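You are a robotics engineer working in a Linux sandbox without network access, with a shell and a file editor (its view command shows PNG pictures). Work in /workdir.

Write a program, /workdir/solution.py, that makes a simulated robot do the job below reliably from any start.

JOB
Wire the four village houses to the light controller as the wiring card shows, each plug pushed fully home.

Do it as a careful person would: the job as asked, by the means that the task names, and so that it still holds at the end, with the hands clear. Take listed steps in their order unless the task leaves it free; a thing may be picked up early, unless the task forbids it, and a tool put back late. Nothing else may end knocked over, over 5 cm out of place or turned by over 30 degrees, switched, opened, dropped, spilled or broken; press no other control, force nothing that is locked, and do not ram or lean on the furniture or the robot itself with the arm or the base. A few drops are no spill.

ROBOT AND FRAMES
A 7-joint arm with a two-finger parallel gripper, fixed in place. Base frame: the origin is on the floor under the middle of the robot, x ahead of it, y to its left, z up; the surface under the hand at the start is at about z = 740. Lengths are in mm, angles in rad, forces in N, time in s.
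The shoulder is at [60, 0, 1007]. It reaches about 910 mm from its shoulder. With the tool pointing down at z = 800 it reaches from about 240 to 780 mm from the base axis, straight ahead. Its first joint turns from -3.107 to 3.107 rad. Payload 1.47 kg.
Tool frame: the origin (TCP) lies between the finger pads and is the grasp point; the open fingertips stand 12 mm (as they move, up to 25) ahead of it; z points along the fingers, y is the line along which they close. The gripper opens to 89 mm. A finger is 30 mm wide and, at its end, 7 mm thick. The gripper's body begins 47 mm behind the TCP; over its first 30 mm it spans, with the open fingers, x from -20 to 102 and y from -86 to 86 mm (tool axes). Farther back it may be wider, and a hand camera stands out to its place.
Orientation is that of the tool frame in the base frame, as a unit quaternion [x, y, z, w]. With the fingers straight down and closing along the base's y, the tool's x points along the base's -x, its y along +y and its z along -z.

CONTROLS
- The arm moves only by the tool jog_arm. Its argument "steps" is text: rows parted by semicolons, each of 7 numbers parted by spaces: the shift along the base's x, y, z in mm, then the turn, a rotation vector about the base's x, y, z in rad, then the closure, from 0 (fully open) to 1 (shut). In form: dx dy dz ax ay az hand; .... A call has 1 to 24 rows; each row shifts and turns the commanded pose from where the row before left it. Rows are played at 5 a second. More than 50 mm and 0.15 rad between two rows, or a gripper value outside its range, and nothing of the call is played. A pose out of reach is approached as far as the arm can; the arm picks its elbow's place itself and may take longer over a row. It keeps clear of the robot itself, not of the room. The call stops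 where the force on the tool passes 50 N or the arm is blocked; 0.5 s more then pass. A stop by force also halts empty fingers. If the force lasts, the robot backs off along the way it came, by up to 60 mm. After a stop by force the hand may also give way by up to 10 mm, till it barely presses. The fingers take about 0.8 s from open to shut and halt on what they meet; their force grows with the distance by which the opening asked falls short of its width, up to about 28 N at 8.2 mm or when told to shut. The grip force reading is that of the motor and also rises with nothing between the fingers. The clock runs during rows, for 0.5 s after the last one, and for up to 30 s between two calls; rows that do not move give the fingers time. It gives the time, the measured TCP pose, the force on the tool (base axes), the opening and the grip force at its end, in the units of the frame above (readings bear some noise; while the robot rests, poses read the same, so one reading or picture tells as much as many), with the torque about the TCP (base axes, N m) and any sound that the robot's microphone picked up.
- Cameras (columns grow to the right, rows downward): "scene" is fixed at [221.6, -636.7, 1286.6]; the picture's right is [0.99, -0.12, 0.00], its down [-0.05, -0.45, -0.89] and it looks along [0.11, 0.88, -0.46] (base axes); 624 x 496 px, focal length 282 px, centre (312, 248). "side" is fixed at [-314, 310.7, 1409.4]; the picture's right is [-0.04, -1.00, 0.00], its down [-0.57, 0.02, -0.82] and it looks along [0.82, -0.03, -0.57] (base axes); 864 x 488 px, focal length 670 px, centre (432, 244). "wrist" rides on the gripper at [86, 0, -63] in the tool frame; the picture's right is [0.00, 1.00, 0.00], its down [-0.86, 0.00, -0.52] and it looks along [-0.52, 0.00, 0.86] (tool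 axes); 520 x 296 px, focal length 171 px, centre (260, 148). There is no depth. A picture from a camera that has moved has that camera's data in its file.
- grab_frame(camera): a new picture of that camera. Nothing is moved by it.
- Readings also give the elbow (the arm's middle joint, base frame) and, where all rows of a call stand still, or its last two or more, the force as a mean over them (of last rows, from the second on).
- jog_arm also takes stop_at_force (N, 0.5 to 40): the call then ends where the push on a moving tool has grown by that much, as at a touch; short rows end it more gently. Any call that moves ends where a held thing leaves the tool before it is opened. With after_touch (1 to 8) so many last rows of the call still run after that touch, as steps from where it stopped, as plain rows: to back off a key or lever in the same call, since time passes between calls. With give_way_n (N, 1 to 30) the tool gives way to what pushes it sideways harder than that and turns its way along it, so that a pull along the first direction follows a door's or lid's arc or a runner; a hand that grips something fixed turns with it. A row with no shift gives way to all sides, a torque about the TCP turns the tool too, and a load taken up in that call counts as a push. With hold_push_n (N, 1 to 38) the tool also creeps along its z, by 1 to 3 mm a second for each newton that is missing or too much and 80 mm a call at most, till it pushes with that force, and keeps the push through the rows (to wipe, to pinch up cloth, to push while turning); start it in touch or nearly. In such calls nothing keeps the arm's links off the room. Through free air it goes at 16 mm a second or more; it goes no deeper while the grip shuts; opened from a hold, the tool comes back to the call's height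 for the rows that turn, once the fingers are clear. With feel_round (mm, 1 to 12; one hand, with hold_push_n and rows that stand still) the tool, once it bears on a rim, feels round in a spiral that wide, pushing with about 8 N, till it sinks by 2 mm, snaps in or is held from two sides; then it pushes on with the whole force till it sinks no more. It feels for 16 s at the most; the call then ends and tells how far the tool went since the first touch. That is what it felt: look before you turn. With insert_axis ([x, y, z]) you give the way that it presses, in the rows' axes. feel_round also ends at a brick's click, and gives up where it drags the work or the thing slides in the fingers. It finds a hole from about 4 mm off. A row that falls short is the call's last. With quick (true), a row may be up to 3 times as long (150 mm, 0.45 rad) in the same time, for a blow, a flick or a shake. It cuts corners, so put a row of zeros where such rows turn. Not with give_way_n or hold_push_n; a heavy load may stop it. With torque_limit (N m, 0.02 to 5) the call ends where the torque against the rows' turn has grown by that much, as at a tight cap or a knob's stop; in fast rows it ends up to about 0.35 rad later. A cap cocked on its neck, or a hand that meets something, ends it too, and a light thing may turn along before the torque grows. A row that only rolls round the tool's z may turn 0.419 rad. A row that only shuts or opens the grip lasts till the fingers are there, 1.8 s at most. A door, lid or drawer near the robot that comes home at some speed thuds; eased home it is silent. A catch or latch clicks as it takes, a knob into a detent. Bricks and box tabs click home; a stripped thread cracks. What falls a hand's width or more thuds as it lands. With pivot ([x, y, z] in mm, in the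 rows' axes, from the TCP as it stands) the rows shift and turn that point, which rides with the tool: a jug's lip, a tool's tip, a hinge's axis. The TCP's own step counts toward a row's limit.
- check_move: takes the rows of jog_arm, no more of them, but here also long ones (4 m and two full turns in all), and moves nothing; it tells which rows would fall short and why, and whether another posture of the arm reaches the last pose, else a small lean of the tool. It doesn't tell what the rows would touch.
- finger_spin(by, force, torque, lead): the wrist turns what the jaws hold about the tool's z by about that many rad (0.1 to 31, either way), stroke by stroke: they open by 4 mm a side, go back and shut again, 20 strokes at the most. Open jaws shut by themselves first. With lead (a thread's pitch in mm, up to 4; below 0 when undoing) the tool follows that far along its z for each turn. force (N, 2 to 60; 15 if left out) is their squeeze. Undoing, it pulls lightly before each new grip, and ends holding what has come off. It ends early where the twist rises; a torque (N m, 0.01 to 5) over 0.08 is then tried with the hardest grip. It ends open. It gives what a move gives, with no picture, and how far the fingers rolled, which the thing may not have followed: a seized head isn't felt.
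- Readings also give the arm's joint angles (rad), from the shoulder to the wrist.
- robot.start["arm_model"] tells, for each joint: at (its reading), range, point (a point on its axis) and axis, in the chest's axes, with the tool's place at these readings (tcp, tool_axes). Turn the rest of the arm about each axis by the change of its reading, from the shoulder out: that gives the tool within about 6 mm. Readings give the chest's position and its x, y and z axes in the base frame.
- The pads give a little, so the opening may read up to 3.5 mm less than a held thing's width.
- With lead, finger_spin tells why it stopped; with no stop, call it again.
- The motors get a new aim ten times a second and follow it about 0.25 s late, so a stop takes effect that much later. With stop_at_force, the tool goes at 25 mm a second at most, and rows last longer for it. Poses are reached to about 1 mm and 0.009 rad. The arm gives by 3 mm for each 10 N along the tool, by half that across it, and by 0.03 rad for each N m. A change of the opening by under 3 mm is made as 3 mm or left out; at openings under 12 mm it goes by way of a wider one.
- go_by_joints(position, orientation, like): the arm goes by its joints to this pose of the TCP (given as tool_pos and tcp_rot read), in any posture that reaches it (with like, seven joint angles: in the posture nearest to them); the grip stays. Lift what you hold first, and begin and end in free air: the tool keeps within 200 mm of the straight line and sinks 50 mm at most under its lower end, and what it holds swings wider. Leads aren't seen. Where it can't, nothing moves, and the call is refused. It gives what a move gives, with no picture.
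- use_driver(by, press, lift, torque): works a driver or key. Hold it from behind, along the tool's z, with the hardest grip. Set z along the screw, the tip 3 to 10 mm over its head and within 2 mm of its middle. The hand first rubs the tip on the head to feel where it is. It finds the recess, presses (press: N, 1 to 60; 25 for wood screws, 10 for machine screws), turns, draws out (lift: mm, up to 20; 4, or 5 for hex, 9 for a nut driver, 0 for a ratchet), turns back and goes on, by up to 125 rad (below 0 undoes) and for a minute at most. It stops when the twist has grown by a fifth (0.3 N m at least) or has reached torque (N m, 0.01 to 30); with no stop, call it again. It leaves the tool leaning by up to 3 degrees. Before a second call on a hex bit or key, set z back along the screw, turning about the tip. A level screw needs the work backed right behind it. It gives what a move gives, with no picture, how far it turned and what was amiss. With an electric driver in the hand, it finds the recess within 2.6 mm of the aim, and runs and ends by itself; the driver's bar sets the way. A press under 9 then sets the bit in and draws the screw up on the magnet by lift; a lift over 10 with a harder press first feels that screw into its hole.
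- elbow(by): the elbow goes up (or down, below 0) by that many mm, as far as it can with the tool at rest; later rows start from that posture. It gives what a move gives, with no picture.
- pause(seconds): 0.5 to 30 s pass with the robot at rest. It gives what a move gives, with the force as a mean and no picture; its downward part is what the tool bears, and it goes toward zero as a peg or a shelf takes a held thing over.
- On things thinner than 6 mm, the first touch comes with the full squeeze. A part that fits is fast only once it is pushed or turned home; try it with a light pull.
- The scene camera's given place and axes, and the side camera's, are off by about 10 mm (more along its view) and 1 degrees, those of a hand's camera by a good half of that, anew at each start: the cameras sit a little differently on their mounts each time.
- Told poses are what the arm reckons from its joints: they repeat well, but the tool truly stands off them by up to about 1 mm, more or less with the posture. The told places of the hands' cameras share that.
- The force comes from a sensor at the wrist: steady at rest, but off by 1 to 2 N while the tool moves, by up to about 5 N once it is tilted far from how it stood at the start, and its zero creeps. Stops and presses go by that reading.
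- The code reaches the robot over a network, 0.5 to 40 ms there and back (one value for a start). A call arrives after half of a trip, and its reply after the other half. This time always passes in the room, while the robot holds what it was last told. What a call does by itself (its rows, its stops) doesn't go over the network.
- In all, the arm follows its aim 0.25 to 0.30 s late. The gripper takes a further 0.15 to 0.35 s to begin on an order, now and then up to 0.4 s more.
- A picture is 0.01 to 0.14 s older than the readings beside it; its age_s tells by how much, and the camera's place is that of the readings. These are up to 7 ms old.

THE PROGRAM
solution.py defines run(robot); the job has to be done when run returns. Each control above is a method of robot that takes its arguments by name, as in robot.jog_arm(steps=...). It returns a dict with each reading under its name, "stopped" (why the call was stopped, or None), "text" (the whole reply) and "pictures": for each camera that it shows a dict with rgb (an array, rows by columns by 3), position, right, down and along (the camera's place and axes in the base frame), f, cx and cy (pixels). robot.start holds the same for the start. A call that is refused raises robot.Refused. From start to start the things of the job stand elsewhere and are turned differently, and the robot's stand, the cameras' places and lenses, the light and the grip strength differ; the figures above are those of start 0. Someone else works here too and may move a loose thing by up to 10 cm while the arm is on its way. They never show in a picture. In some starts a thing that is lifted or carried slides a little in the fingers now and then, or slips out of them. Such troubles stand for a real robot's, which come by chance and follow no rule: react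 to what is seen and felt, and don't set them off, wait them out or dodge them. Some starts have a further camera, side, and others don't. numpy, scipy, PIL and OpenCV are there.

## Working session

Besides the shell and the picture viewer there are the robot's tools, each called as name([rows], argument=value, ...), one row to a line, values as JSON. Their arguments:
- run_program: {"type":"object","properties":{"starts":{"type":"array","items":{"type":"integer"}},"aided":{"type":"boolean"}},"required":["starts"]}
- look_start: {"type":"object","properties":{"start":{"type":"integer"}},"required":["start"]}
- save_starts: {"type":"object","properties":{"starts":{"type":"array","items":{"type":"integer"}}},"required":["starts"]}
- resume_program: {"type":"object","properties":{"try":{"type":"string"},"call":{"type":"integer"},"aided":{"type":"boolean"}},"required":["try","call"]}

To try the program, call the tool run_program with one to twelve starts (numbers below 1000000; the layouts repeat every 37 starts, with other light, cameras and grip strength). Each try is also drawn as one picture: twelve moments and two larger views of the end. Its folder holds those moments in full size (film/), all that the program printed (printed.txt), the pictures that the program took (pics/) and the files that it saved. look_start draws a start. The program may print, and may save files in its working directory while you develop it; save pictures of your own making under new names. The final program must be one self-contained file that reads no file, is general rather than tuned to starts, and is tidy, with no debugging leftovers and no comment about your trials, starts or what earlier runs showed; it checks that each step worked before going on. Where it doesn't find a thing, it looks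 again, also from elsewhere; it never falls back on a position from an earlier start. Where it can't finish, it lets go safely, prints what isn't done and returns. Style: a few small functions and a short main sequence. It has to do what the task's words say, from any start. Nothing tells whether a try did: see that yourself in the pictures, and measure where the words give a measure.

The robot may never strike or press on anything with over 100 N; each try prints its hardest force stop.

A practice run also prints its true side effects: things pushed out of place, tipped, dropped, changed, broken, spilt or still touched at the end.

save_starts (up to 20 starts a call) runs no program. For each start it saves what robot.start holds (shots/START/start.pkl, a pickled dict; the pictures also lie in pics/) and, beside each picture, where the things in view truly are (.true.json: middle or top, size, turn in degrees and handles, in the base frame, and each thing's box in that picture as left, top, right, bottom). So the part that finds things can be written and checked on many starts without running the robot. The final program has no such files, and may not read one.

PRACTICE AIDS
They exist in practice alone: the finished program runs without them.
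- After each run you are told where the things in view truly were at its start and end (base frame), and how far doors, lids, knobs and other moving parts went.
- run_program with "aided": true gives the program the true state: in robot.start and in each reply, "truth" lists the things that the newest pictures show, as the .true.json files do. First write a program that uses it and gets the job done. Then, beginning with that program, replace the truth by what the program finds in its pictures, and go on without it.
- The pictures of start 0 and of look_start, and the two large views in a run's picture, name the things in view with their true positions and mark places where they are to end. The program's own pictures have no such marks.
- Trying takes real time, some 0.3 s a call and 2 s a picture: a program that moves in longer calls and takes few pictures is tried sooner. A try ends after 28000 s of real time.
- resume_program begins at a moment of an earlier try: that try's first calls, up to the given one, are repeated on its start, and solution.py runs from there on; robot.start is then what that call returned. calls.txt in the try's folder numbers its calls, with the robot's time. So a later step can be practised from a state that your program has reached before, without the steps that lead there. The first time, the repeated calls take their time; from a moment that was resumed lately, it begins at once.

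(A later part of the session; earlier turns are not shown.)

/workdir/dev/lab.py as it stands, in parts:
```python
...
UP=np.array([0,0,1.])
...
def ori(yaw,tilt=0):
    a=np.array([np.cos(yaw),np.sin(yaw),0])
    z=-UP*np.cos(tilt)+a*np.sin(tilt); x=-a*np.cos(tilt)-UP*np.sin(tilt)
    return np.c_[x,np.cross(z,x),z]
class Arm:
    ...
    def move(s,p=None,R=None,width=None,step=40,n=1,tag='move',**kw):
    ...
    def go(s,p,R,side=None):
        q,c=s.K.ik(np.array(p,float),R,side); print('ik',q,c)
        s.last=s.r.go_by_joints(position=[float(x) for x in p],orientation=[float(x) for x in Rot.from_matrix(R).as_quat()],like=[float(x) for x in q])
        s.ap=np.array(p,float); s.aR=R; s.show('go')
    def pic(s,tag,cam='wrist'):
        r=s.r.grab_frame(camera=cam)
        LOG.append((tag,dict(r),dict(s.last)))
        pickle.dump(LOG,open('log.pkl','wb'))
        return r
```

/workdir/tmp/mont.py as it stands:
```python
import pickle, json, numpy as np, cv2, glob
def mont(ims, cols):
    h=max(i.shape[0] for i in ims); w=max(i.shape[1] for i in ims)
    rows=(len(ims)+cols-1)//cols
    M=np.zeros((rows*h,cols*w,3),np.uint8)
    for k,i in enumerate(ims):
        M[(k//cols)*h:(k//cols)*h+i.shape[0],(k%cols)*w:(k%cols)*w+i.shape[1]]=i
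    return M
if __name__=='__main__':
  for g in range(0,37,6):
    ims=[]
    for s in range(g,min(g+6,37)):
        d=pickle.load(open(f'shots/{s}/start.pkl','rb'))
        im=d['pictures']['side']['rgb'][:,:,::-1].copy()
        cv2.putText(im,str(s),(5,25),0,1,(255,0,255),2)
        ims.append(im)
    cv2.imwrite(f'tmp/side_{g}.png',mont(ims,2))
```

View /workdir/tmp/wrist.png

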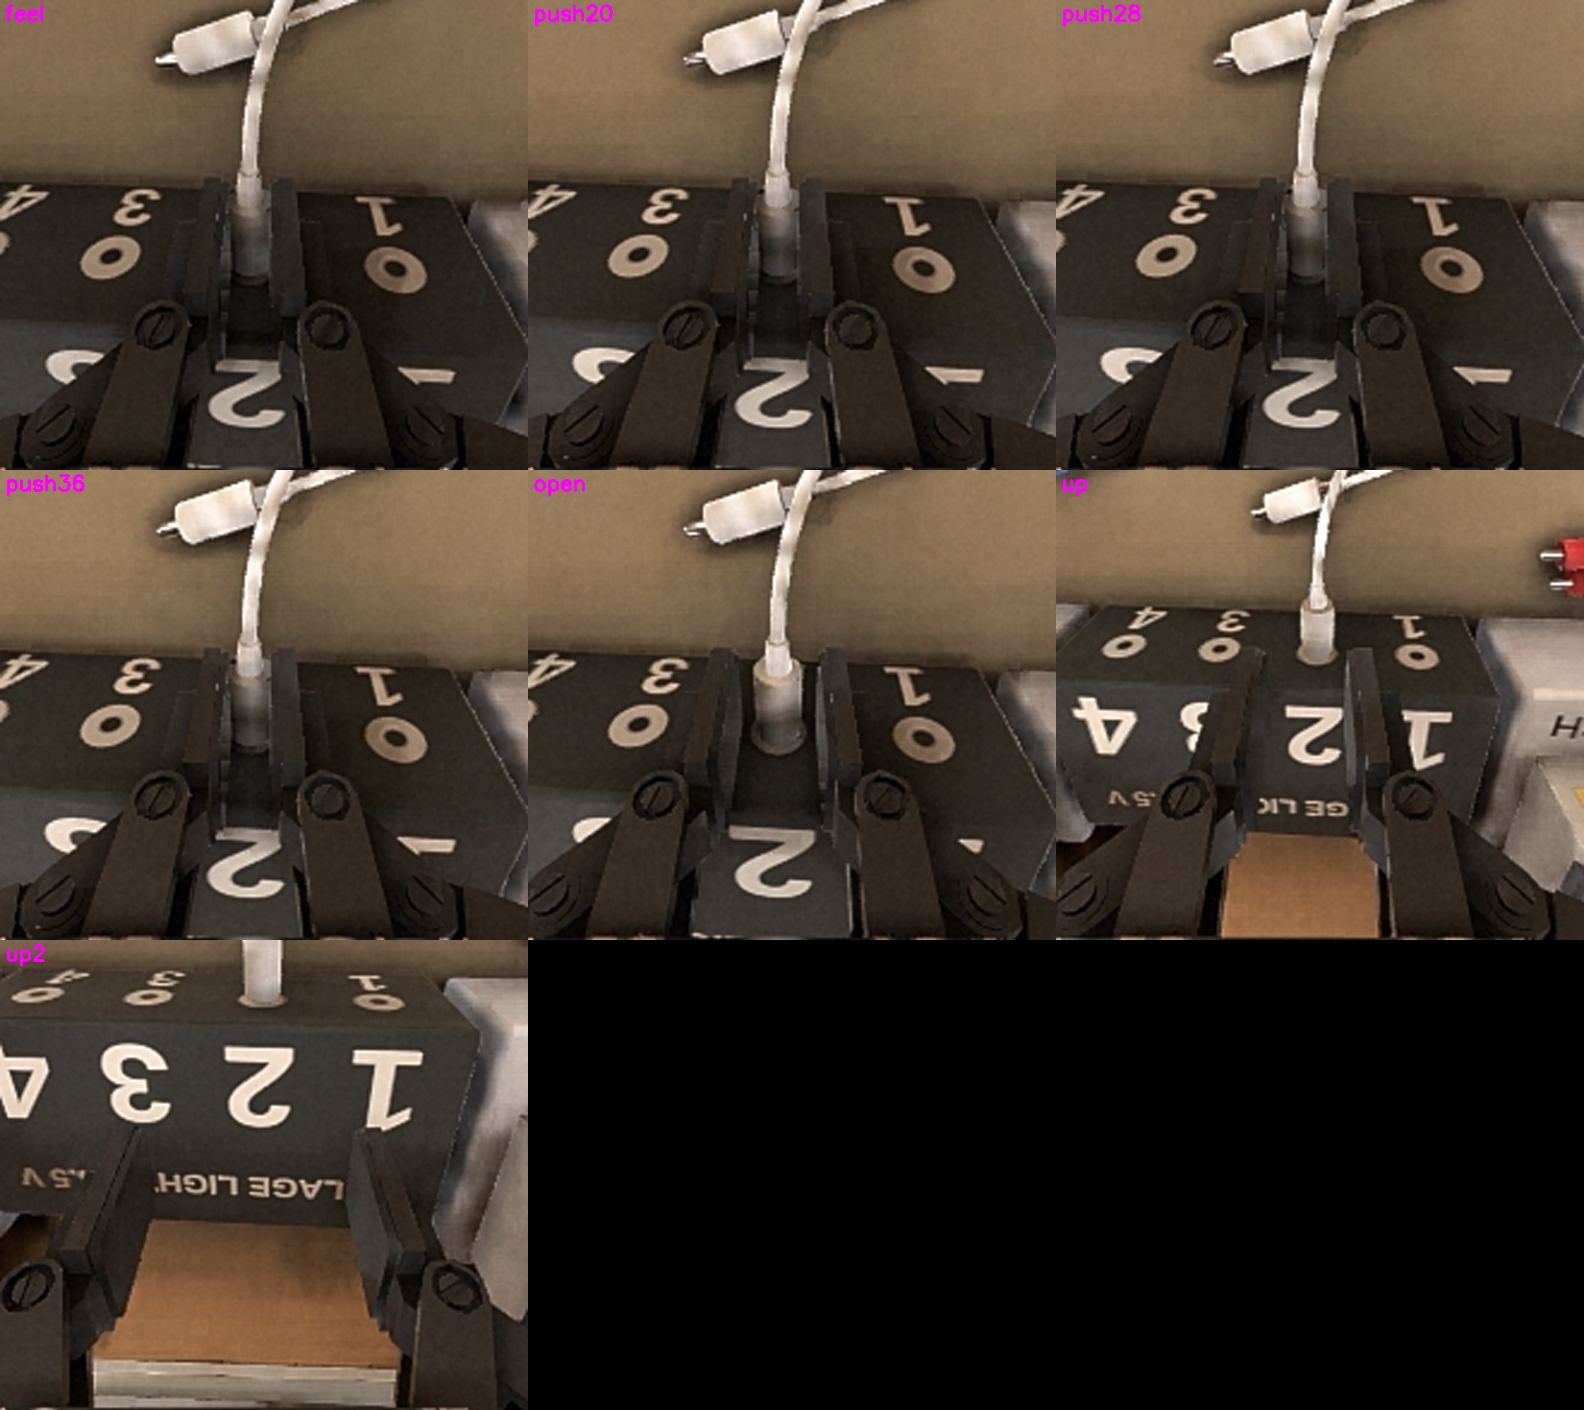

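View /workdir/tmp/b.png

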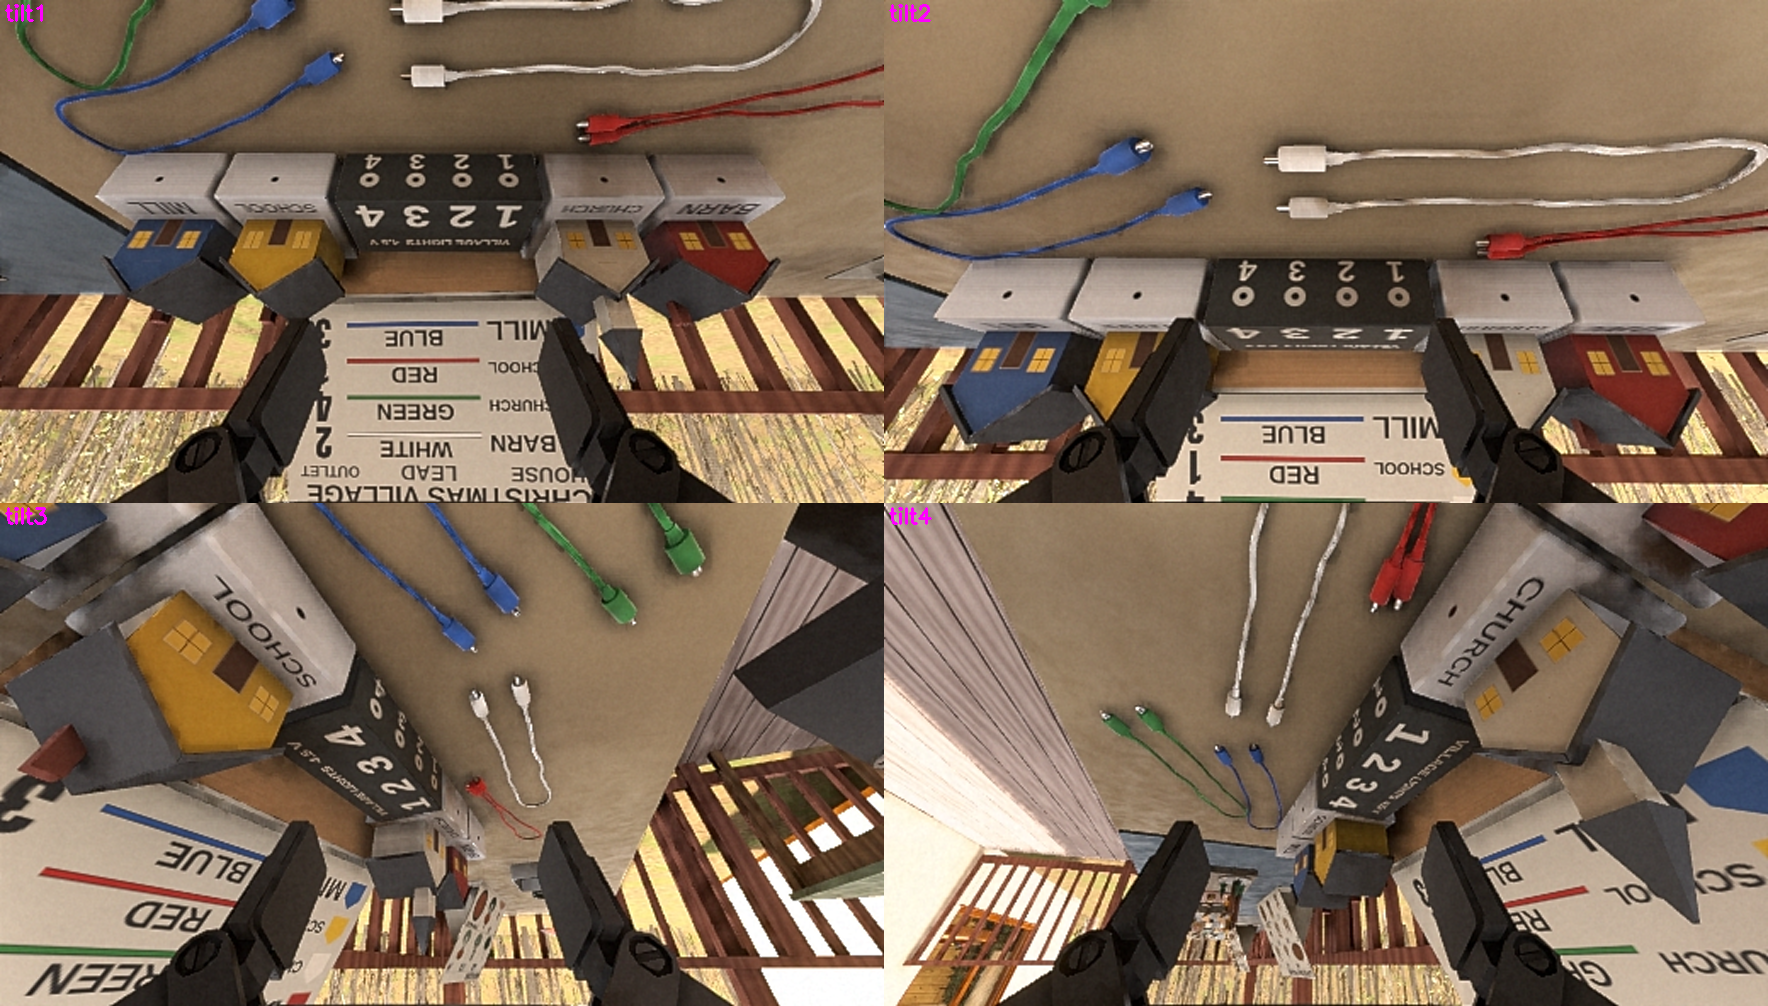

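```bash
cd /workdir; cat > tmp/geo.py <<'E'
import numpy as np, pickle, cv2
from scipy.spatial.transform import Rotation as Rot
from scipy.optimize import least_squares
np.set_printoptions(precision=1,suppress=True,linewidth=200)
a=-.7887; u=np.array([np.cos(a),np.sin(a),0]); n=np.array([-u[1],u[0],0]); c=np.array([510.1,397.05,740]); UP=np.array([0,0,1.]); B=np.c_[u,n,UP]
p=pickle.load(open('shots/0/start.pkl','rb'))['pictures']['side']
def cam(p,x):
    Rc=np.c_[p['right'],p['down'],p['along']]
    return p['position']+Rc@x[:3],Rc@Rot.from_rotvec(x[3:6]/1000).as_matrix()
def proj(p,x,X):
    c,R=cam(p,x); q=(X-c)@R
    return q[...,:2]/q[...,2:]*p['f']+[p['cx'],p['cy']]
Z=lambda a,b:np.array([a/3.5+90,b/3.5+130])
pts=[(c+u*s+UP*41,Z(*q)) for s,q in zip([-278,-163,-69,-23,23,69,163,278],[(382,883),(640,728),(823,617),(905,566),(983,519),(1058,474),(1197,391),(1350,299)])]
pts+=[(np.array(X,float),Z(*q)) for X,q in [((401,156,746),(1518,748)),((410,199,746),(1414,740)),((427,300,746),(1170,720)),((457,333,746),(1095,674)),((498,228,746),(1326,606)),((512,270,746),(1232,587))]]
o=least_squares(lambda x:np.r_[np.concatenate([proj(p,x,X)-q for X,q in pts]),x[:3]/30,x[3:]/50],np.zeros(6)); x=o.x; print(x,o.fun)
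C,R=cam(p,x)
def hit(q,axis,val):
    d=R@np.r_[(q-[p['cx'],p['cy']])/p['f'],1]; d=d@B; o=(C-c)@B
    return o+d*(val-o[axis])/d[axis]
for name,q,ax,v in [('barn ridge front',(272,618),0,-278),('barn ridge back',(150,510),0,-278),('spire',(493,303),0,-163),('church ridge',(540,465),0,-163),('school ridge',(1147,163),0,163),('mill ridge',(1310,80),0,278),
 ('plinth top FL',(250,925),1,0),('plinth bot FL',(265,1033),1,0),('plinth top FR',(508,780),1,0),('ctrl top FL',(757,600),1,0),('ctrl bot FL',(772,715),1,0),('ctrl top FR',(1103,400),1,0),('ctrl top back',(957,325),2,58),('plinth back L',(72,760),2,58),
 ('barn wall bl',(213,845),2,58),('barn wall br',(411,738),2,58),('barn eave FL',(170,762),1,25),('barn eave BL',(52,652),2,105),('tower FL top',(503,418),0,-175),('tower FR top',(560,395),0,-151),('tower BL top',(470,398),0,-175),('chimney',(228,512),0,-265),('d1',(783,545),2,58),('d4',(1025,405),2,58)]:
    print(name,hit(Z(*q),ax,v))
L=pickle.load(open('runs/004_start0/log.pkl','rb'))
ims=[]
for tag,r,l in L[:3]:
    pp=r['pictures']['side']; Rt=Rot.from_quat(l['tcp_rot']).as_matrix(); P=np.array(l['tool_pos'])
    gx,gz=np.meshgrid(np.arange(-110,130,.4),np.arange(-250,40,.4))
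    X=P+gx[...,None]*Rt[:,0 if tag=='prof' else 1]+gz[...,None]*Rt[:,2]
    m=(proj(pp,x,X)-.5).astype(np.float32); im=cv2.remap(pp['rgb'],m[...,0],m[...,1],cv2.INTER_CUBIC)
    im=(255*(im/255.)**.6).astype(np.uint8)
    for k in range(-100,130,20):
        cv2.line(im,(int((k+110)/.4),0),(int((k+110)/.4),800),(0,255,255),1); cv2.putText(im,str(k),(int((k+110)/.4),12),0,.4,(255,0,255))
    for k in range(-240,40,20):
        cv2.line(im,(0,int((k+250)/.4)),(800,int((k+250)/.4)),(0,255,255),1); cv2.putText(im,str(k),(0,int((k+250)/.4)),0,.4,(255,0,255))
    ims.append(im)
cv2.imwrite('tmp/a.png',np.hstack(ims)[:,:,::-1])
E
python3 tmp/geo.py
```

```text
[  9.8   3.3  -4.7  14.8 -17.   12.6] [ 0.5 -0.3 -0.1 -0.3 -0.1 -0.2 -0.   0.1 -0.1  0.1 -0.4  0.1 -0.1 -0.4  0.  -0.7  0.5  0.1 -0.1 -0.6  0.1 -0.1 -0.8  0.6  0.3  0.4  0.   1.2  0.3  0.1 -0.2  0.3 -0.3  0.3]
barn ridge front [-278.    30.3  150.6]
barn ridge back [-278.   119.8  153.8]
spire [-163.    44.7  222.1]
church ridge [-163.    35.5  153.1]
school ridge [163.   28.4 154.7]
mill ridge [278.   28.2 154.6]
plinth top FL [-327.3    0.    57. ]
plinth bot FL [-334.7    0.     6.8]
plinth top FR [-221.7    0.    53.1]
ctrl top FL [-99.6   0.   68.1]
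ctrl bot FL [-101.2    0.     6.7]
ctrl top FR [100.6   0.   66.3]
ctrl top back [108.2 110.1  58. ]
plinth back L [-331.3  130.6   58. ]
barn wall bl [-317.    46.3   58. ]
barn wall br [-236.2   43.5   58. ]
barn eave FL [-327.4   25.   119.4]
barn eave BL [-323.4  134.5  105. ]
tower FL top [-175.    32.7  182.3]
tower FR top [-151.    31.5  181.1]
tower BL top [-175.    55.5  181.1]
chimney [-265.    78.8  165.9]
d1 [-61.6  32.9  58. ]
d4 [82.  33.4 58. ]
```

View /workdir/tmp/a.png

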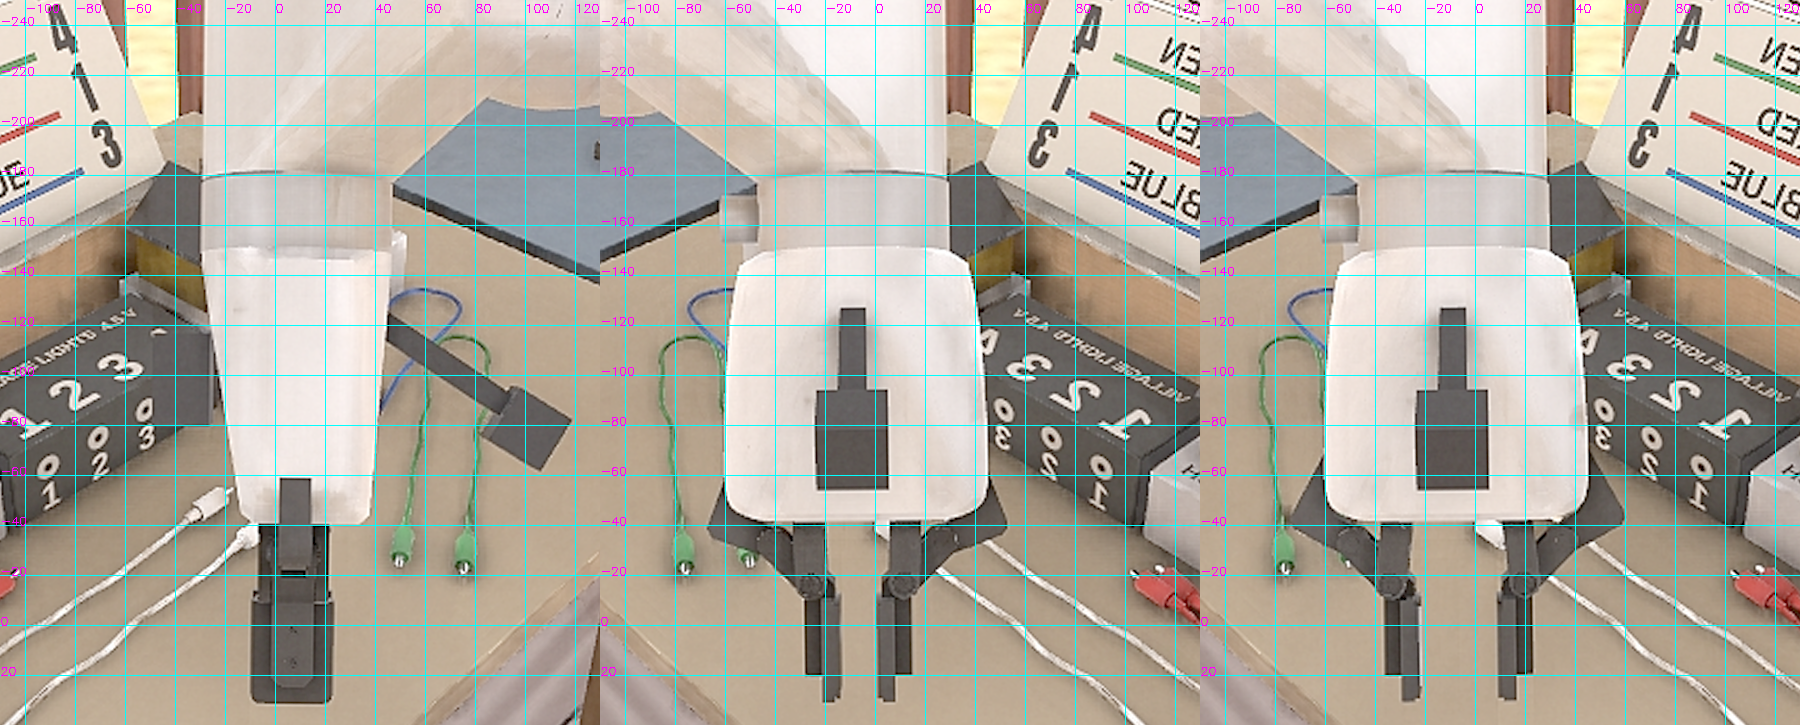

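```bash
cd /workdir; cat > solution.py <<'E'
import sys; sys.path.insert(0,'/workdir/dev')
from lab import *
def run(robot):
    A=Arm(robot); A.show=lambda t:None
    a=-.7887; u=np.array([np.cos(a),np.sin(a),0]); n=np.array([-u[1],u[0],0]); c=np.array([510.1,397.05,740]); yaw=a+np.pi/2
    B=np.c_[u,n,UP]
    A.move(width=13,n=3)
    for s,side in ((-278,-1),(-163,-1),(163,1),(278,1),(23,1)):
        A.go(c+u*s-n*70+UP*140,ori(yaw),side)
        for tilt in (0,.08,.16):
            R=ori(yaw,tilt); P=c+u*s+UP*41-R[:,2]*19
            A.move(P-n*40,R); 
            r=A.move(P-n*5,step=2,stop_at_force=4)
            print(s,tilt,(A.p+A.R[:,2]*19-c)@B,r['moment'],r['joint angles'],r['stopped'] and r['stopped'][:30])
            if tilt==0: A.pic('h%d'%s); A.pic('h%d'%s,'side')
            A.move(P-n*40)
        A.move(c+u*s-n*70+UP*140)
    for s,h in ((-163,200),(0,200),(-220,200)):
        A.go(c+u*s+n*14+UP*h-n*60,ori(yaw),-1)
        A.move(c+u*s-n*8+UP*(h-90)) if s!=-163 else A.move(c+u*s-n*14+UP*110)
        r=A.move(A.ap-UP*40,step=2,stop_at_force=4); print('top',s,(A.p+A.R[:,2]*24.5-c)@B,r['stopped'] and r['stopped'][:30])
        A.move(A.ap-n*50)
        A.move(A.ap+UP*100)
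E
```

```text
(no output)
```

run_program(starts=[0])

```text
start 0: the program ran to its end; ended at 127 s after 81 calls; force stops 2, the hardest at 74 N; side effects: none; picture: runs/006_start0/film.png
truly, at the start (base frame, mm): white lead middle [332.0, 421.0, 742.0]; white plug middle [427.0, 300.0, 746.0], turned 46.0 degrees; white plug middle [457.0, 333.0, 746.0], turned 46.0 degrees; green lead middle [553.0, 145.0, 742.0]; green plug middle [401.0, 156.0, 746.0], turned 78.0 degrees; green plug middle [410.0, 199.0, 746.0], turned 78.0 degrees; red lead middle [252.0, 569.0, 742.0]; red plug middle [374.0, 475.0, 746.0], turned 49.0 degrees; red plug middle [377.0, 490.0, 746.0], turned 57.0 degrees; blue lead middle [643.0, 189.0, 743.0]; blue plug middle [498.0, 228.0, 746.0], turned 71.0 degrees; blue plug middle [512.0, 270.0, 746.0], turned 71.0 degrees
truly, at the end (base frame, mm): white lead middle [332.0, 421.0, 742.0]; white plug middle [427.0, 300.0, 746.0], turned 46.0 degrees; white plug middle [457.0, 333.0, 746.0], turned 46.0 degrees; green lead middle [553.0, 145.0, 742.0]; green plug middle [401.0, 156.0, 746.0], turned 78.0 degrees; green plug middle [410.0, 199.0, 746.0], turned 78.0 degrees; red lead middle [252.0, 569.0, 742.0]; red plug middle [374.0, 475.0, 746.0], turned 49.0 degrees; red plug middle [377.0, 490.0, 746.0], turned 57.0 degrees; blue lead middle [643.0, 189.0, 743.0]; blue plug middle [498.0, 228.0, 746.0], turned 71.0 degrees; blue plug middle [512.0, 270.0, 746.0], turned 71.0 degrees; wiring card middle [679.0, 567.0, 917.0], turned -42.0 degrees
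278.42  -18.32   41.46] [0.12, -0.01, 0.0] [0.808, 0.735, 0.478, 1.587, -0.463, 0.855, -2.457] stopped in row 13: the force o
-278 0.16 [-278.15  -18.29   40.43] [0.08, 0.02, 0.02] [0.81, 0.691, 0.459, 1.681, -0.522, 0.74, -2.396] stopped in row 14: the force o
ik [ 0.14  0.58  1.03  1.84 -0.57  1.06 -2.53] 0.06583142706332536
-163 0 [-163.96  -26.02   41.7 ] [0.04, 0.01, 0.0] [0.316, 0.803, 0.855, 1.686, -0.707, 0.99, -2.496] stopped in row 9: the force on
-163 0.08 [-162.44  -17.9    39.76] [0.06, 0.01, 0.01] [0.305, 0.775, 0.84, 1.745, -0.763, 0.885, -2.45] stopped in row 14: the force o
-163 0.16 [-162.83  -17.86   41.04] [0.06, 0.04, 0.02] [0.286, 0.726, 0.827, 1.831, -0.82, 0.773, -2.391] stopped in row 13: the force o
ik [ 1.05  0.51 -0.74  1.75  0.4   1.03  2.52] 0.03396637214528446
163 0 [162.1 -25.2  40.2] [-0.02, -0.01, -0.01] [0.909, 0.749, -0.581, 1.597, 0.48, 0.946, 2.52] stopped in row 10: the force o
163 0.08 [164.07 -16.65  40.76] [0.05, 0.02, 0.0] [0.902, 0.716, -0.56, 1.658, 0.527, 0.84, 2.478] stopped in row 14: the force o
163 0.16 [163.14 -16.56  40.43] [0.04, -0.03, 0.01] [0.901, 0.668, -0.536, 1.747, 0.578, 0.728, 2.424] stopped in row 15: the force o
ik [ 0.45  0.58 -0.26  1.51  0.16  1.07  2.51] 0.004707188779908148
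278 0 [276.52 -24.    41.  ] [0.09, -0.09, 0.03] [0.447, 0.829, -0.232, 1.335, 0.204, 0.998, 2.532] stopped in row 10: the force o
278 0.08 [279.25 -15.93  40.46] [0.08, -0.12, 0.03] [0.428, 0.799, -0.211, 1.4, 0.248, 0.895, 2.492] stopped in row 14: the force o
278 0.16 [278.51 -16.09  41.73] [0.04, 0.0, 0.01] [0.414, 0.747, -0.19, 1.506, 0.295, 0.78, 2.443] stopped in row 14: the force o
ik [ 1.71  0.71 -1.26  1.87  0.75  1.14  2.53] 0.10122882514613137
23 0 [ 22.93 -16.44  41.5 ] [0.07, 0.02, 0.01] [1.459, 0.895, -1.002, 1.676, 0.85, 1.068, 2.541] stopped in row 15: the force o
23 0.08 [ 23.09 -16.66  40.46] [0.03, 0.0, 0.0] [1.499, 0.846, -0.997, 1.778, 0.901, 0.942, 2.491] stopped in row 14: the force o
23 0.16 [ 22.64 -17.16  41.33] [0.04, 0.03, 0.02] [1.532, 0.801, -0.99, 1.862, 0.949, 0.833, 2.442] stopped in row 14: the force o
ik [ 0.14  0.64  1.14  1.64 -0.6   1.26 -2.53] 0.07965782084408932
top -163 [-108.09  -43.83   72.35] stopped in row 1: the force on
ik [-0.32  1.02  1.57  1.66 -1.02  1.53 -2.59] 0.1977758507862589
top 0 [-0.29 -8.03 66.8 ] stopped in row 12: the force o
ik [ 0.41  0.57  0.9   1.57 -0.47  1.23 -2.53] 0.05055893586136678
top -220 [-218.81   -7.66   62.2 ] stopped in row 14: the force o
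```

```bash
cd /workdir; grep -n -i -v "jog_arm$\|grab_frame$" runs/006_start0/calls.txt | tail; cat > tmp/plug.py <<'E'
import numpy as np, pickle, cv2
from scipy.spatial.transform import Rotation as Rot
x=pickle.load(open('tmp/x0.pkl','rb')); print(x[6:9])
x[:6]=[4.05,-3.56-3.5*.517,-5+3.5*.856,2.58,2,-3.56]
def cam(p,x):
    Rc=np.c_[p['right'],p['down'],p['along']]
    return p['position']+Rc@x[:3],Rc@Rot.from_rotvec(x[3:6]/1000).as_matrix()
def proj(p,x,X):
    c,R=cam(p,x); q=(X-c)@R
    return q[...,:2]/q[...,2:]*p['f']+[p['cx'],p['cy']]
x=pickle.load(open('tmp/x0.pkl','rb'))
# raise the solved camera by 3.5 mm so that the sockets stand at 781
x[1]-=3.5*.517; x[2]-=3.5*.856
ims=[]
for run,tags in (('003',['near','low','w1','w2']),('004',['tilt2','down'])):
  for tag,r,l in pickle.load(open(f'runs/{run}_start0/log.pkl','rb')):
    if tag in tags and 'wrist' in r['pictures']:
        pp=r['pictures']['wrist']; py=np.radians(-44); d=np.array([np.cos(py),np.sin(py),0]); e=np.array([-d[1],d[0],0])
        gx,gz=np.meshgrid(np.arange(-35,35,.125),np.arange(-15,15,.125))
        X=np.array([427,300,746.4])+gx[...,None]*d+gz[...,None]*e
        m=(proj(pp,x,X)-.5).astype(np.float32); im=cv2.remap(pp['rgb'],m[...,0],m[...,1],cv2.INTER_CUBIC)
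        for k in range(-30,35,5):
            cv2.line(im,(int((k+35)*8),0),(int((k+35)*8),40),(0,255,255),1); cv2.line(im,(int((k+35)*8),200),(int((k+35)*8),240),(0,255,255),1); cv2.putText(im,str(k),(int((k+35)*8),12),0,.4,(255,0,255))
        for k in range(-10,15,5): cv2.line(im,(0,(k+15)*8),(30,(k+15)*8),(0,255,255),1);cv2.line(im,(530,(k+15)*8),(560,(k+15)*8),(0,255,255),1)
        ims.append(im)
from mont import mont
cv2.imwrite('tmp/a.png',mont(ims,2)[:,:,::-1])
E
python3 tmp/plug.py
```

```text
2:2 4.0 s go_by_joints
15:15 20.6 s go_by_joints
28:28 43.6 s go_by_joints
41:41 61.9 s go_by_joints
54:54 81.1 s go_by_joints
67:67 102.9 s go_by_joints
72:72 109.9 s go_by_joints
77:77 119.4 s go_by_joints
[510.10895305 397.05004349  -0.78541141]
```

View /workdir/tmp/a.png

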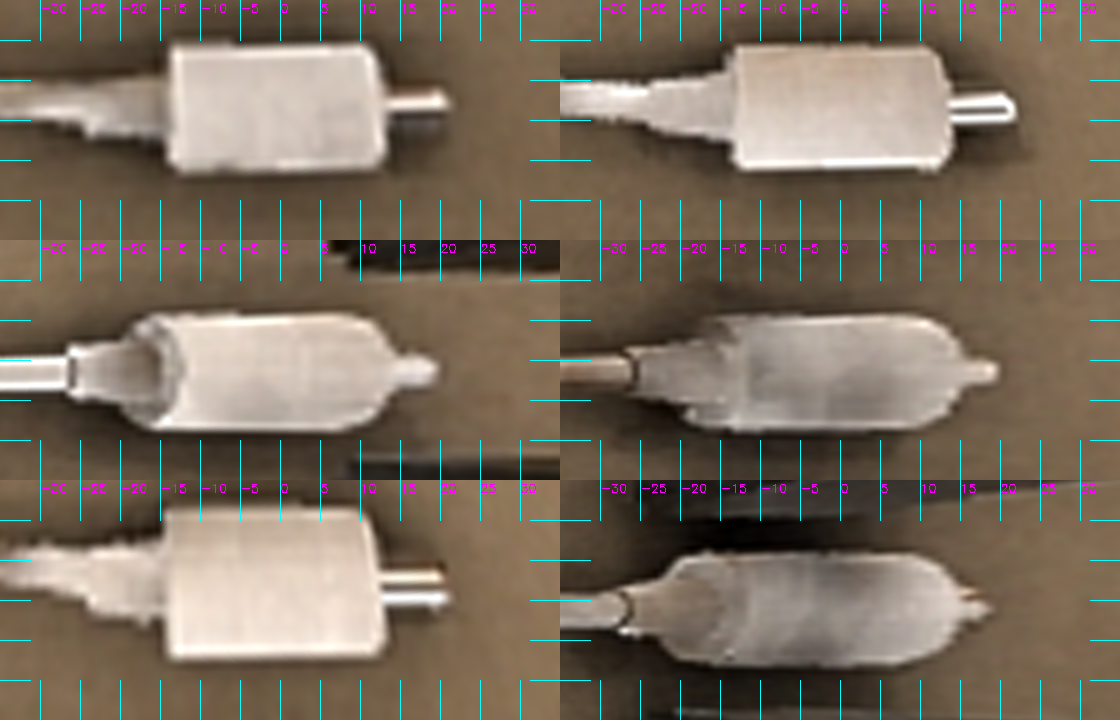

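```bash
cd /workdir; cat > solution.py <<'E'
import sys; sys.path.insert(0,'/workdir/dev')
from lab import *
def run(robot):
    A=Arm(robot); show=A.show; A.show=lambda t:None
    a=-.7854; u=np.array([np.cos(a),np.sin(a),0]); n=np.array([-u[1],u[0],0]); c=np.array([510.1,397.05,740]); yaw=a+np.pi/2
    B=np.c_[u,n,UP]
    py=np.radians(-44); d=np.array([np.cos(py),np.sin(py),0]); R=ori(py,.08)
    G=np.array([427,300,0.])-d*8.5-R[:,2]*[1,1,0]*19
    A.go(G+UP*830,R,side=-1); A.move(width=26,n=2)
    A.move(G+UP*775)
    A.move(G+UP*755,step=2,stop_at_force=4); print('touch',A.p); A.move(A.ap+UP*.7); A.pic('down')
    A.move(width=0); A.move(n=2); A.pic('grip'); h=A.p[2]-746.4; print(A.p,A.last['grip_width'])
    A.move(A.ap+UP*60,step=20); A.pic('lift')
    R=ori(yaw,.08)
    T=c-u*23+UP*(41+h)-R[:,2]*[1,1,0]*19
    A.go(T-n*80+UP*10,R,side=-1); A.pic('front')
    A.move(T-n*38); A.pic('front2')
    def rel(tag):
        l=A.last
        print(tag,'tcp',(A.p-T)@B,'rot',Rot.from_matrix(A.R@R.T).as_rotvec()@B*1000,'F',np.array(l['ft_force'])@B,'M',np.array(l['moment'])@B,[(np.array(t['centre'])-c)@B for t in l['truth'] if t['name']=='white plug' and t['centre'][2]>760],l['stopped'] and l['stopped'][:18],[x for x in l['text'].split('\n') if 'heard' in x])
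    for du,dz in [(0,3),(0,2),(0,1),(0,-1),(0,-2),(0,-3),(3,0),(2,0),(1,0),(-1,0),(-2,0),(-3,0),(0,0)]:
        o=u*du+UP*dz
        A.move(T+o-n*36); A.move(A.ap+((T+o-n*36)-A.p))
        A.move(A.ap+n*20,step=1,stop_at_force=3); rel((du,dz))
        if (du,dz)!=(0,0): A.move(A.ap+n*(-36-(A.ap-T)@n),step=5)
    A.pic('in')
    for k in range(16):
        A.move(A.ap+n*.7,n=3); rel(k)
        if abs(np.array(A.last['ft_force'])@n)>38: break
    A.pic('home')
    A.move(A.ap-n*4); rel('back')
    A.move(width=24); A.move(n=2); rel('open')
    A.move(A.ap+UP*60); A.pic('up'); A.move(A.ap+n*60,width=70); A.move(n=3); A.pic('up2'); rel('end')
E
```

```text
(no output)
```

run_program(starts=[0], aided=true)

```text
start 0: the program ran to its end; ended at 95 s after 92 calls; force stops 0; side effects: none; picture: runs/007_start0/film.png
truly, at the start (base frame, mm): white lead middle [332.0, 421.0, 742.0]; white plug middle [427.0, 300.0, 746.0], turned 46.0 degrees; white plug middle [457.0, 333.0, 746.0], turned 46.0 degrees; green lead middle [553.0, 145.0, 742.0]; green plug middle [401.0, 156.0, 746.0], turned 78.0 degrees; green plug middle [410.0, 199.0, 746.0], turned 78.0 degrees; red lead middle [252.0, 569.0, 742.0]; red plug middle [374.0, 475.0, 746.0], turned 49.0 degrees; red plug middle [377.0, 490.0, 746.0], turned 57.0 degrees; blue lead middle [643.0, 189.0, 743.0]; blue plug middle [498.0, 228.0, 746.0], turned 71.0 degrees; blue plug middle [512.0, 270.0, 746.0], turned 71.0 degrees
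truly, at the end (base frame, mm): white lead middle [338.0, 381.0, 750.0]; white plug middle [483.0, 402.0, 781.0], turned 134.0 degrees; white plug middle [457.0, 333.0, 746.0], turned 45.0 degrees; green lead middle [553.0, 145.0, 742.0]; green plug middle [401.0, 156.0, 746.0], turned 78.0 degrees; green plug middle [410.0, 199.0, 746.0], turned 78.0 degrees; red lead middle [252.0, 569.0, 742.0]; red plug middle [374.0, 475.0, 746.0], turned 49.0 degrees; red plug middle [377.0, 490.0, 746.0], turned 57.0 degrees; blue lead middle [643.0, 189.0, 743.0]; blue plug middle [498.0, 228.0, 746.0], turned 71.0 degrees; blue plug middle [512.0, 270.0, 746.0], turned 71.0 degrees; wiring card middle [679.0, 567.0, 917.0], turned -42.0 degrees
4 ] M [-0.2   0.08  0.08] [array([-22.66, -22.73,  41.  ])] None []
2 tcp [ -0.72 -30.62  -1.3 ] rot [-5.68  1.64  1.33] F [-2.19 -3.18 -3.5 ] M [-0.21  0.09  0.08] [array([-22.66, -22.73,  41.  ])] None []
3 tcp [ -0.72 -29.77  -1.2 ] rot [-4.57 -0.9  -0.62] F [-1.41 -4.1  -3.1 ] M [-0.19  0.11  0.06] [array([-23.37, -22.03,  41.  ])] None []
4 tcp [ -0.72 -29.35  -1.1 ] rot [-6.42 -0.13 -0.59] F [-1.13 -5.23 -2.8 ] M [-0.19  0.12  0.05] [array([-23.37, -22.03,  41.  ])] None []
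5 tcp [ -0.72 -29.06  -1.5 ] rot [-8.29  0.56  1.28] F [-1.98 -7.21 -2.3 ] M [-0.23  0.1   0.07] [array([-22.66, -21.32,  41.  ])] None []
6 tcp [ -1.01 -28.07  -1.2 ] rot [-8.26  0.63 -0.56] F [-1.34 -8.27 -2.2 ] M [-0.21  0.07  0.04] [array([-23.37, -20.61,  41.  ])] None []
7 tcp [ -1.01 -27.79  -1.2 ] rot [-9.79 -3.06 -0.71] F [-1.06 -9.97 -1.4 ] M [-0.22  0.06  0.03] [array([-22.66, -19.91,  41.  ])] None []
8 tcp [ -0.94 -27.44  -1.2 ] rot [-10.9   -0.52   1.24] F [ -1.7  -11.17  -1.2 ] M [-0.25  0.06  0.05] [array([-22.66, -19.91,  41.  ])] None []
9 tcp [ -0.79 -27.01  -1.3 ] rot [-11.64  -2.29  -0.68] F [ -0.92 -12.94  -0.1 ] M [-0.27  0.03  0.02] [array([-23.37, -19.2 ,  41.  ])] None []
10 tcp [ -0.86 -26.94  -1.3 ] rot [-11.64  -2.29  -0.68] F [ -0.85 -12.73  -0.2 ] M [-0.27  0.04  0.02] [array([-23.37, -19.2 ,  41.  ])] None []
11 tcp [ -0.79 -26.87  -1.3 ] rot [-11.64  -2.29  -0.68] F [ -0.78 -13.79   0.2 ] M [-0.27  0.03  0.02] [array([-23.37, -19.2 ,  41.  ])] None []
12 tcp [ -0.86 -26.09  -1.1 ] rot [-13.49  -1.53  -0.65] F [ -0.71 -15.56   0.8 ] M [-0.3   0.03  0.02] [array([-22.66, -18.49,  41.  ])] None []
13 tcp [ -0.86 -24.82  -1.3 ] rot [-11.64  -2.29  -0.68] F [ -0.71 -13.15  -0.3 ] M [-0.25  0.07  0.02] [array([-22.66, -17.08,  41.  ])] None []
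14 tcp [ -0.72 -23.55  -1.3 ] rot [-13.49  -1.53  -0.65] F [ -0.78 -13.36  -0.6 ] M [-0.25  0.07  0.03] [array([-23.37, -16.37,  41.  ])] None ['heard: snap']
15 tcp [ -0.72 -23.12  -1.3 ] rot [-16.13  -2.68   1.15] F [ -1.06 -13.36  -0.2 ] M [-0.23  0.06  0.03] [array([-22.66, -15.66,  41.  ])] None []
back tcp [ -0.72 -23.27  -1.5 ] rot [-8.29  0.56  1.28] F [-1.7  -4.53 -4.  ] M [-0.17  0.06  0.05] [array([-22.66, -15.66,  41.  ])] None []
open tcp [ -0.72 -23.27  -1.5 ] rot [-10.14   1.33   1.31] F [ 0.28  0.14 -0.2 ] M [-0.03  0.04  0.01] [array([-22.66, -15.66,  41.  ])] None []
end tcp [-0.02 38.54 60.3 ] rot [0.63 1.19 1.31] F [0.14 0.   0.  ] M [-0.01  0.02  0.  ] [array([-22.66, -15.66,  41.  ])] None []
```

```bash
cd /workdir; cat runs/007_start0/printed.txt | cut -c1-220
```

```text
ik [ 0.77  0.21 -0.03  2.22 -0.11  0.72 -1.56] 0.0006059637594456036
touch [419.9 307.2 765.7]
[420.  307.  766.8] 12.9
ik [-0.33  0.78  1.2   2.05 -0.96  0.92 -2.54] 0.11274385922553169
(0, 3) tcp [  0.05 -32.1    3.3 ] rot [2.47 0.43 1.28] F [ 0.14 -0.99  0.  ] M [0.04 0.05 0.  ] [array([-22.66, -24.15,  45.  ])] stopped in row 7:  []
(0, 2) tcp [ -0.44 -32.03   1.9 ] rot [2.47 0.43 1.28] F [ 0.35 -0.78 -0.3 ] M [0.05 0.08 0.  ] [array([-22.66, -24.15,  43.  ])] stopped in row 7:  []
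(0, 1) tcp [ -0.44 -31.04  -0.5 ] rot [-2.02  0.04  3.11] F [-0.57 -0.28 -3.  ] M [-0.05  0.12  0.04] [array([-22.66, -22.73,  41.  ])] stopped in row 9:  []
(0, -1) tcp [ -0.72 -31.47  -0.7 ] rot [2.47 0.43 1.28] F [-0.28 -0.    0.  ] M [0.04 0.05 0.02] [array([-22.66, -24.15,  41.  ])] stopped in row 6:  []
(0, -2) tcp [ -0.51 -31.82  -1.2 ] rot [6.97 0.64 3.9 ] F [-0.85  0.42  2.  ] M [0.1  0.08 0.04] [array([-22.66, -24.15,  40.  ])] stopped in row 6:  []
(0, -3) tcp [ -0.65 -31.54  -2.3 ] rot [2.47 0.43 1.28] F [ 0.14  0.42 -0.2 ] M [0.03 0.06 0.  ] [array([-23.37, -23.44,  40.  ])] stopped in row 6:  []
(3, 0) tcp [  3.66 -32.03  -0.1 ] rot [2.47 0.43 1.28] F [ 0.   -0.42 -0.4 ] M [-0.    0.01  0.  ] [array([-18.42, -24.15,  42.  ])] stopped in row 7:  []
(2, 0) tcp [  1.82 -31.75  -0.6 ] rot [2.47 0.43 1.28] F [-0.07 -0.92 -0.7 ] M [0.02 0.01 0.  ] [array([-19.83, -24.15,  41.  ])] stopped in row 8:  []
(1, 0) tcp [ -0.37 -32.1   -1.6 ] rot [-1.21  1.78  5.8 ] F [-2.12  0.14 -4.  ] M [-0.08  0.1   0.07] [array([-22.66, -24.15,  40.  ])] stopped in row 7:  []
(-1, 0) tcp [ -0.65 -30.97  -1.6 ] rot [-0.9  -2.5   1.16] F [ 0.35  0.64 -3.9 ] M [-0.06  0.08  0.  ] [array([-23.37, -23.44,  40.  ])] stopped in row 7:  []
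(-2, 0) tcp [ -0.72 -30.62  -1.5 ] rot [-4.57 -0.9  -0.62] F [ 0.21  0.35 -2.6 ] M [-0.    0.01 -0.01] [array([-22.66, -22.73,  40.  ])] stopped in row 9:  []
(-3, 0) tcp [ -1.29 -31.04  -1.4 ] rot [-7.64 -8.1  -5.38] F [ 2.26  0.28 -2.4 ] M [ 0.01  0.04 -0.06] [array([-23.37, -23.44,  40.  ])] stopped in row 8:  []
(0, 0) tcp [ -0.58 -31.04  -1.3 ] rot [-6.46 -0.46  7.55] F [-1.2   0.92 -2.5 ] M [-0.08  0.06  0.04] [array([-23.37, -23.44,  41.  ])] stopped in row 8:  []
0 tcp [ -0.65 -31.26  -1.3 ] rot [-1.99  0.11  1.27] F [-2.4 -0.  -4.7] M [-0.19  0.08  0.09] [array([-23.37, -23.44,  41.  ])] None []
1 tcp [ -0.65 -30.83  -1.3 ] rot [-5.68  1.64  1.33] F [-2.19 -2.9  -3.4 ] M [-0.2   0.08  0.08] [array([-22.66, -22.73,  41.  ])] None []
2 tcp [ -0.72 -30.62  -1.3 ] rot [-5.68  1.64  1.33] F [-2.19 -3.18 -3.5 ] M [-0.21  0.09  0.08] [array([-22.66, -22.73,  41.  ])] None []
3 tcp [ -0.72 -29.77  -1.2 ] rot [-4.57 -0.9  -0.62] F [-1.41 -4.1  -3.1 ] M [-0.19  0.11  0.06] [array([-23.37, -22.03,  41.  ])] None []
4 tcp [ -0.72 -29.35  -1.1 ] rot [-6.42 -0.13 -0.59] F [-1.13 -5.23 -2.8 ] M [-0.19  0.12  0.05] [array([-23.37, -22.03,  41.  ])] None []
5 tcp [ -0.72 -29.06  -1.5 ] rot [-8.29  0.56  1.28] F [-1.98 -7.21 -2.3 ] M [-0.23  0.1   0.07] [array([-22.66, -21.32,  41.  ])] None []
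6 tcp [ -1.01 -28.07  -1.2 ] rot [-8.26  0.63 -0.56] F [-1.34 -8.27 -2.2 ] M [-0.21  0.07  0.04] [array([-23.37, -20.61,  41.  ])] None []
7 tcp [ -1.01 -27.79  -1.2 ] rot [-9.79 -3.06 -0.71] F [-1.06 -9.97 -1.4 ] M [-0.22  0.06  0.03] [array([-22.66, -19.91,  41.  ])] None []
8 tcp [ -0.94 -27.44  -1.2 ] rot [-10.9   -0.52   1.24] F [ -1.7  -11.17  -1.2 ] M [-0.25  0.06  0.05] [array([-22.66, -19.91,  41.  ])] None []
9 tcp [ -0.79 -27.01  -1.3 ] rot [-11.64  -2.29  -0.68] F [ -0.92 -12.94  -0.1 ] M [-0.27  0.03  0.02] [array([-23.37, -19.2 ,  41.  ])] None []
10 tcp [ -0.86 -26.94  -1.3 ] rot [-11.64  -2.29  -0.68] F [ -0.85 -12.73  -0.2 ] M [-0.27  0.04  0.02] [array([-23.37, -19.2 ,  41.  ])] None []
11 tcp [ -0.79 -26.87  -1.3 ] rot [-11.64  -2.29  -0.68] F [ -0.78 -13.79   0.2 ] M [-0.27  0.03  0.02] [array([-23.37, -19.2 ,  41.  ])] None []
12 tcp [ -0.86 -26.09  -1.1 ] rot [-13.49  -1.53  -0.65] F [ -0.71 -15.56   0.8 ] M [-0.3   0.03  0.02] [array([-22.66, -18.49,  41.  ])] None []
13 tcp [ -0.86 -24.82  -1.3 ] rot [-11.64  -2.29  -0.68] F [ -0.71 -13.15  -0.3 ] M [-0.25  0.07  0.02] [array([-22.66, -17.08,  41.  ])] None []
14 tcp [ -0.72 -23.55  -1.3 ] rot [-13.49  -1.53  -0.65] F [ -0.78 -13.36  -0.6 ] M [-0.25  0.07  0.03] [array([-23.37, -16.37,  41.  ])] None ['heard: snap']
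15 tcp [ -0.72 -23.12  -1.3 ] rot [-16.13  -2.68   1.15] F [ -1.06 -13.36  -0.2 ] M [-0.23  0.06  0.03] [array([-22.66, -15.66,  41.  ])] None []
back tcp [ -0.72 -23.27  -1.5 ] rot [-8.29  0.56  1.28] F [-1.7  -4.53 -4.  ] M [-0.17  0.06  0.05] [array([-22.66, -15.66,  41.  ])] None []
open tcp [ -0.72 -23.27  -1.5 ] rot [-10.14   1.33   1.31] F [ 0.28  0.14 -0.2 ] M [-0.03  0.04  0.01] [array([-22.66, -15.66,  41.  ])] None []
end tcp [-0.02 38.54 60.3 ] rot [0.63 1.19 1.31] F [0.14 0.   0.  ] M [-0.01  0.02  0.  ] [array([-22.66, -15.66,  41.  ])] None []
```

```bash
cd /workdir; tail -14 runs/007_start0/calls.txt; cat > solution.py <<'E'
import sys; sys.path.insert(0,'/workdir/dev')
from lab import *
def run(robot):
    A=Arm(robot,pickle.load(open('/workdir/shots/0/start.pkl','rb'))); A.grip=1; A.show=lambda t:None
    a=-.7854; u=np.array([np.cos(a),np.sin(a),0]); n=np.array([-u[1],u[0],0]); c=np.array([510.1,397.05,740]); yaw=a+np.pi/2
    B=np.c_[u,n,UP]; R=ori(yaw,.08)
    def rel(tag):
        l=A.last
        print(tag,'tcp',(A.p-c)@B,'rot',Rot.from_matrix(A.R@R.T).as_rotvec()@B*1000,'F',np.array(l['ft_force'])@B,[(np.array(t['centre'])-c)@B for t in l['truth'] if t['name']=='white plug' and t['centre'][2]>760],l['stopped'] and l['stopped'][:18],[x for x in l['text'].split('\n') if 'heard' in x])
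    rel('start')
    for k in range(14):
        A.move(A.ap+n*.8,n=2); rel(k)
        if abs(np.array(A.last['ft_force'])@n)>40: break
    A.pic('home')
    A.move(A.ap-n*9); rel('back')
    A.move(width=24); A.move(n=2); rel('open')
    A.move(A.p+UP*50); A.pic('up'); A.move(A.ap+n*50,width=70); A.move(n=3); A.pic('up2'); rel('end')
    A.move(A.ap+UP*60-n*120); A.go(c-u*80-n*75+UP*90,ori(a),-1); A.pic('along'); A.go(c+u*50-n*75+UP*90,ori(a),-1); A.pic('over')
E
```

```text
79 83.5 s jog_arm
80 84.6 s jog_arm
81 85.7 s jog_arm
82 86.9 s jog_arm
83 88.0 s jog_arm
84 88.0 s grab_frame
85 88.8 s jog_arm
86 90.8 s jog_arm
87 91.7 s jog_arm
88 92.7 s jog_arm
89 92.7 s grab_frame
90 94.2 s jog_arm
91 95.3 s jog_arm
92 95.3 s grab_frame
```

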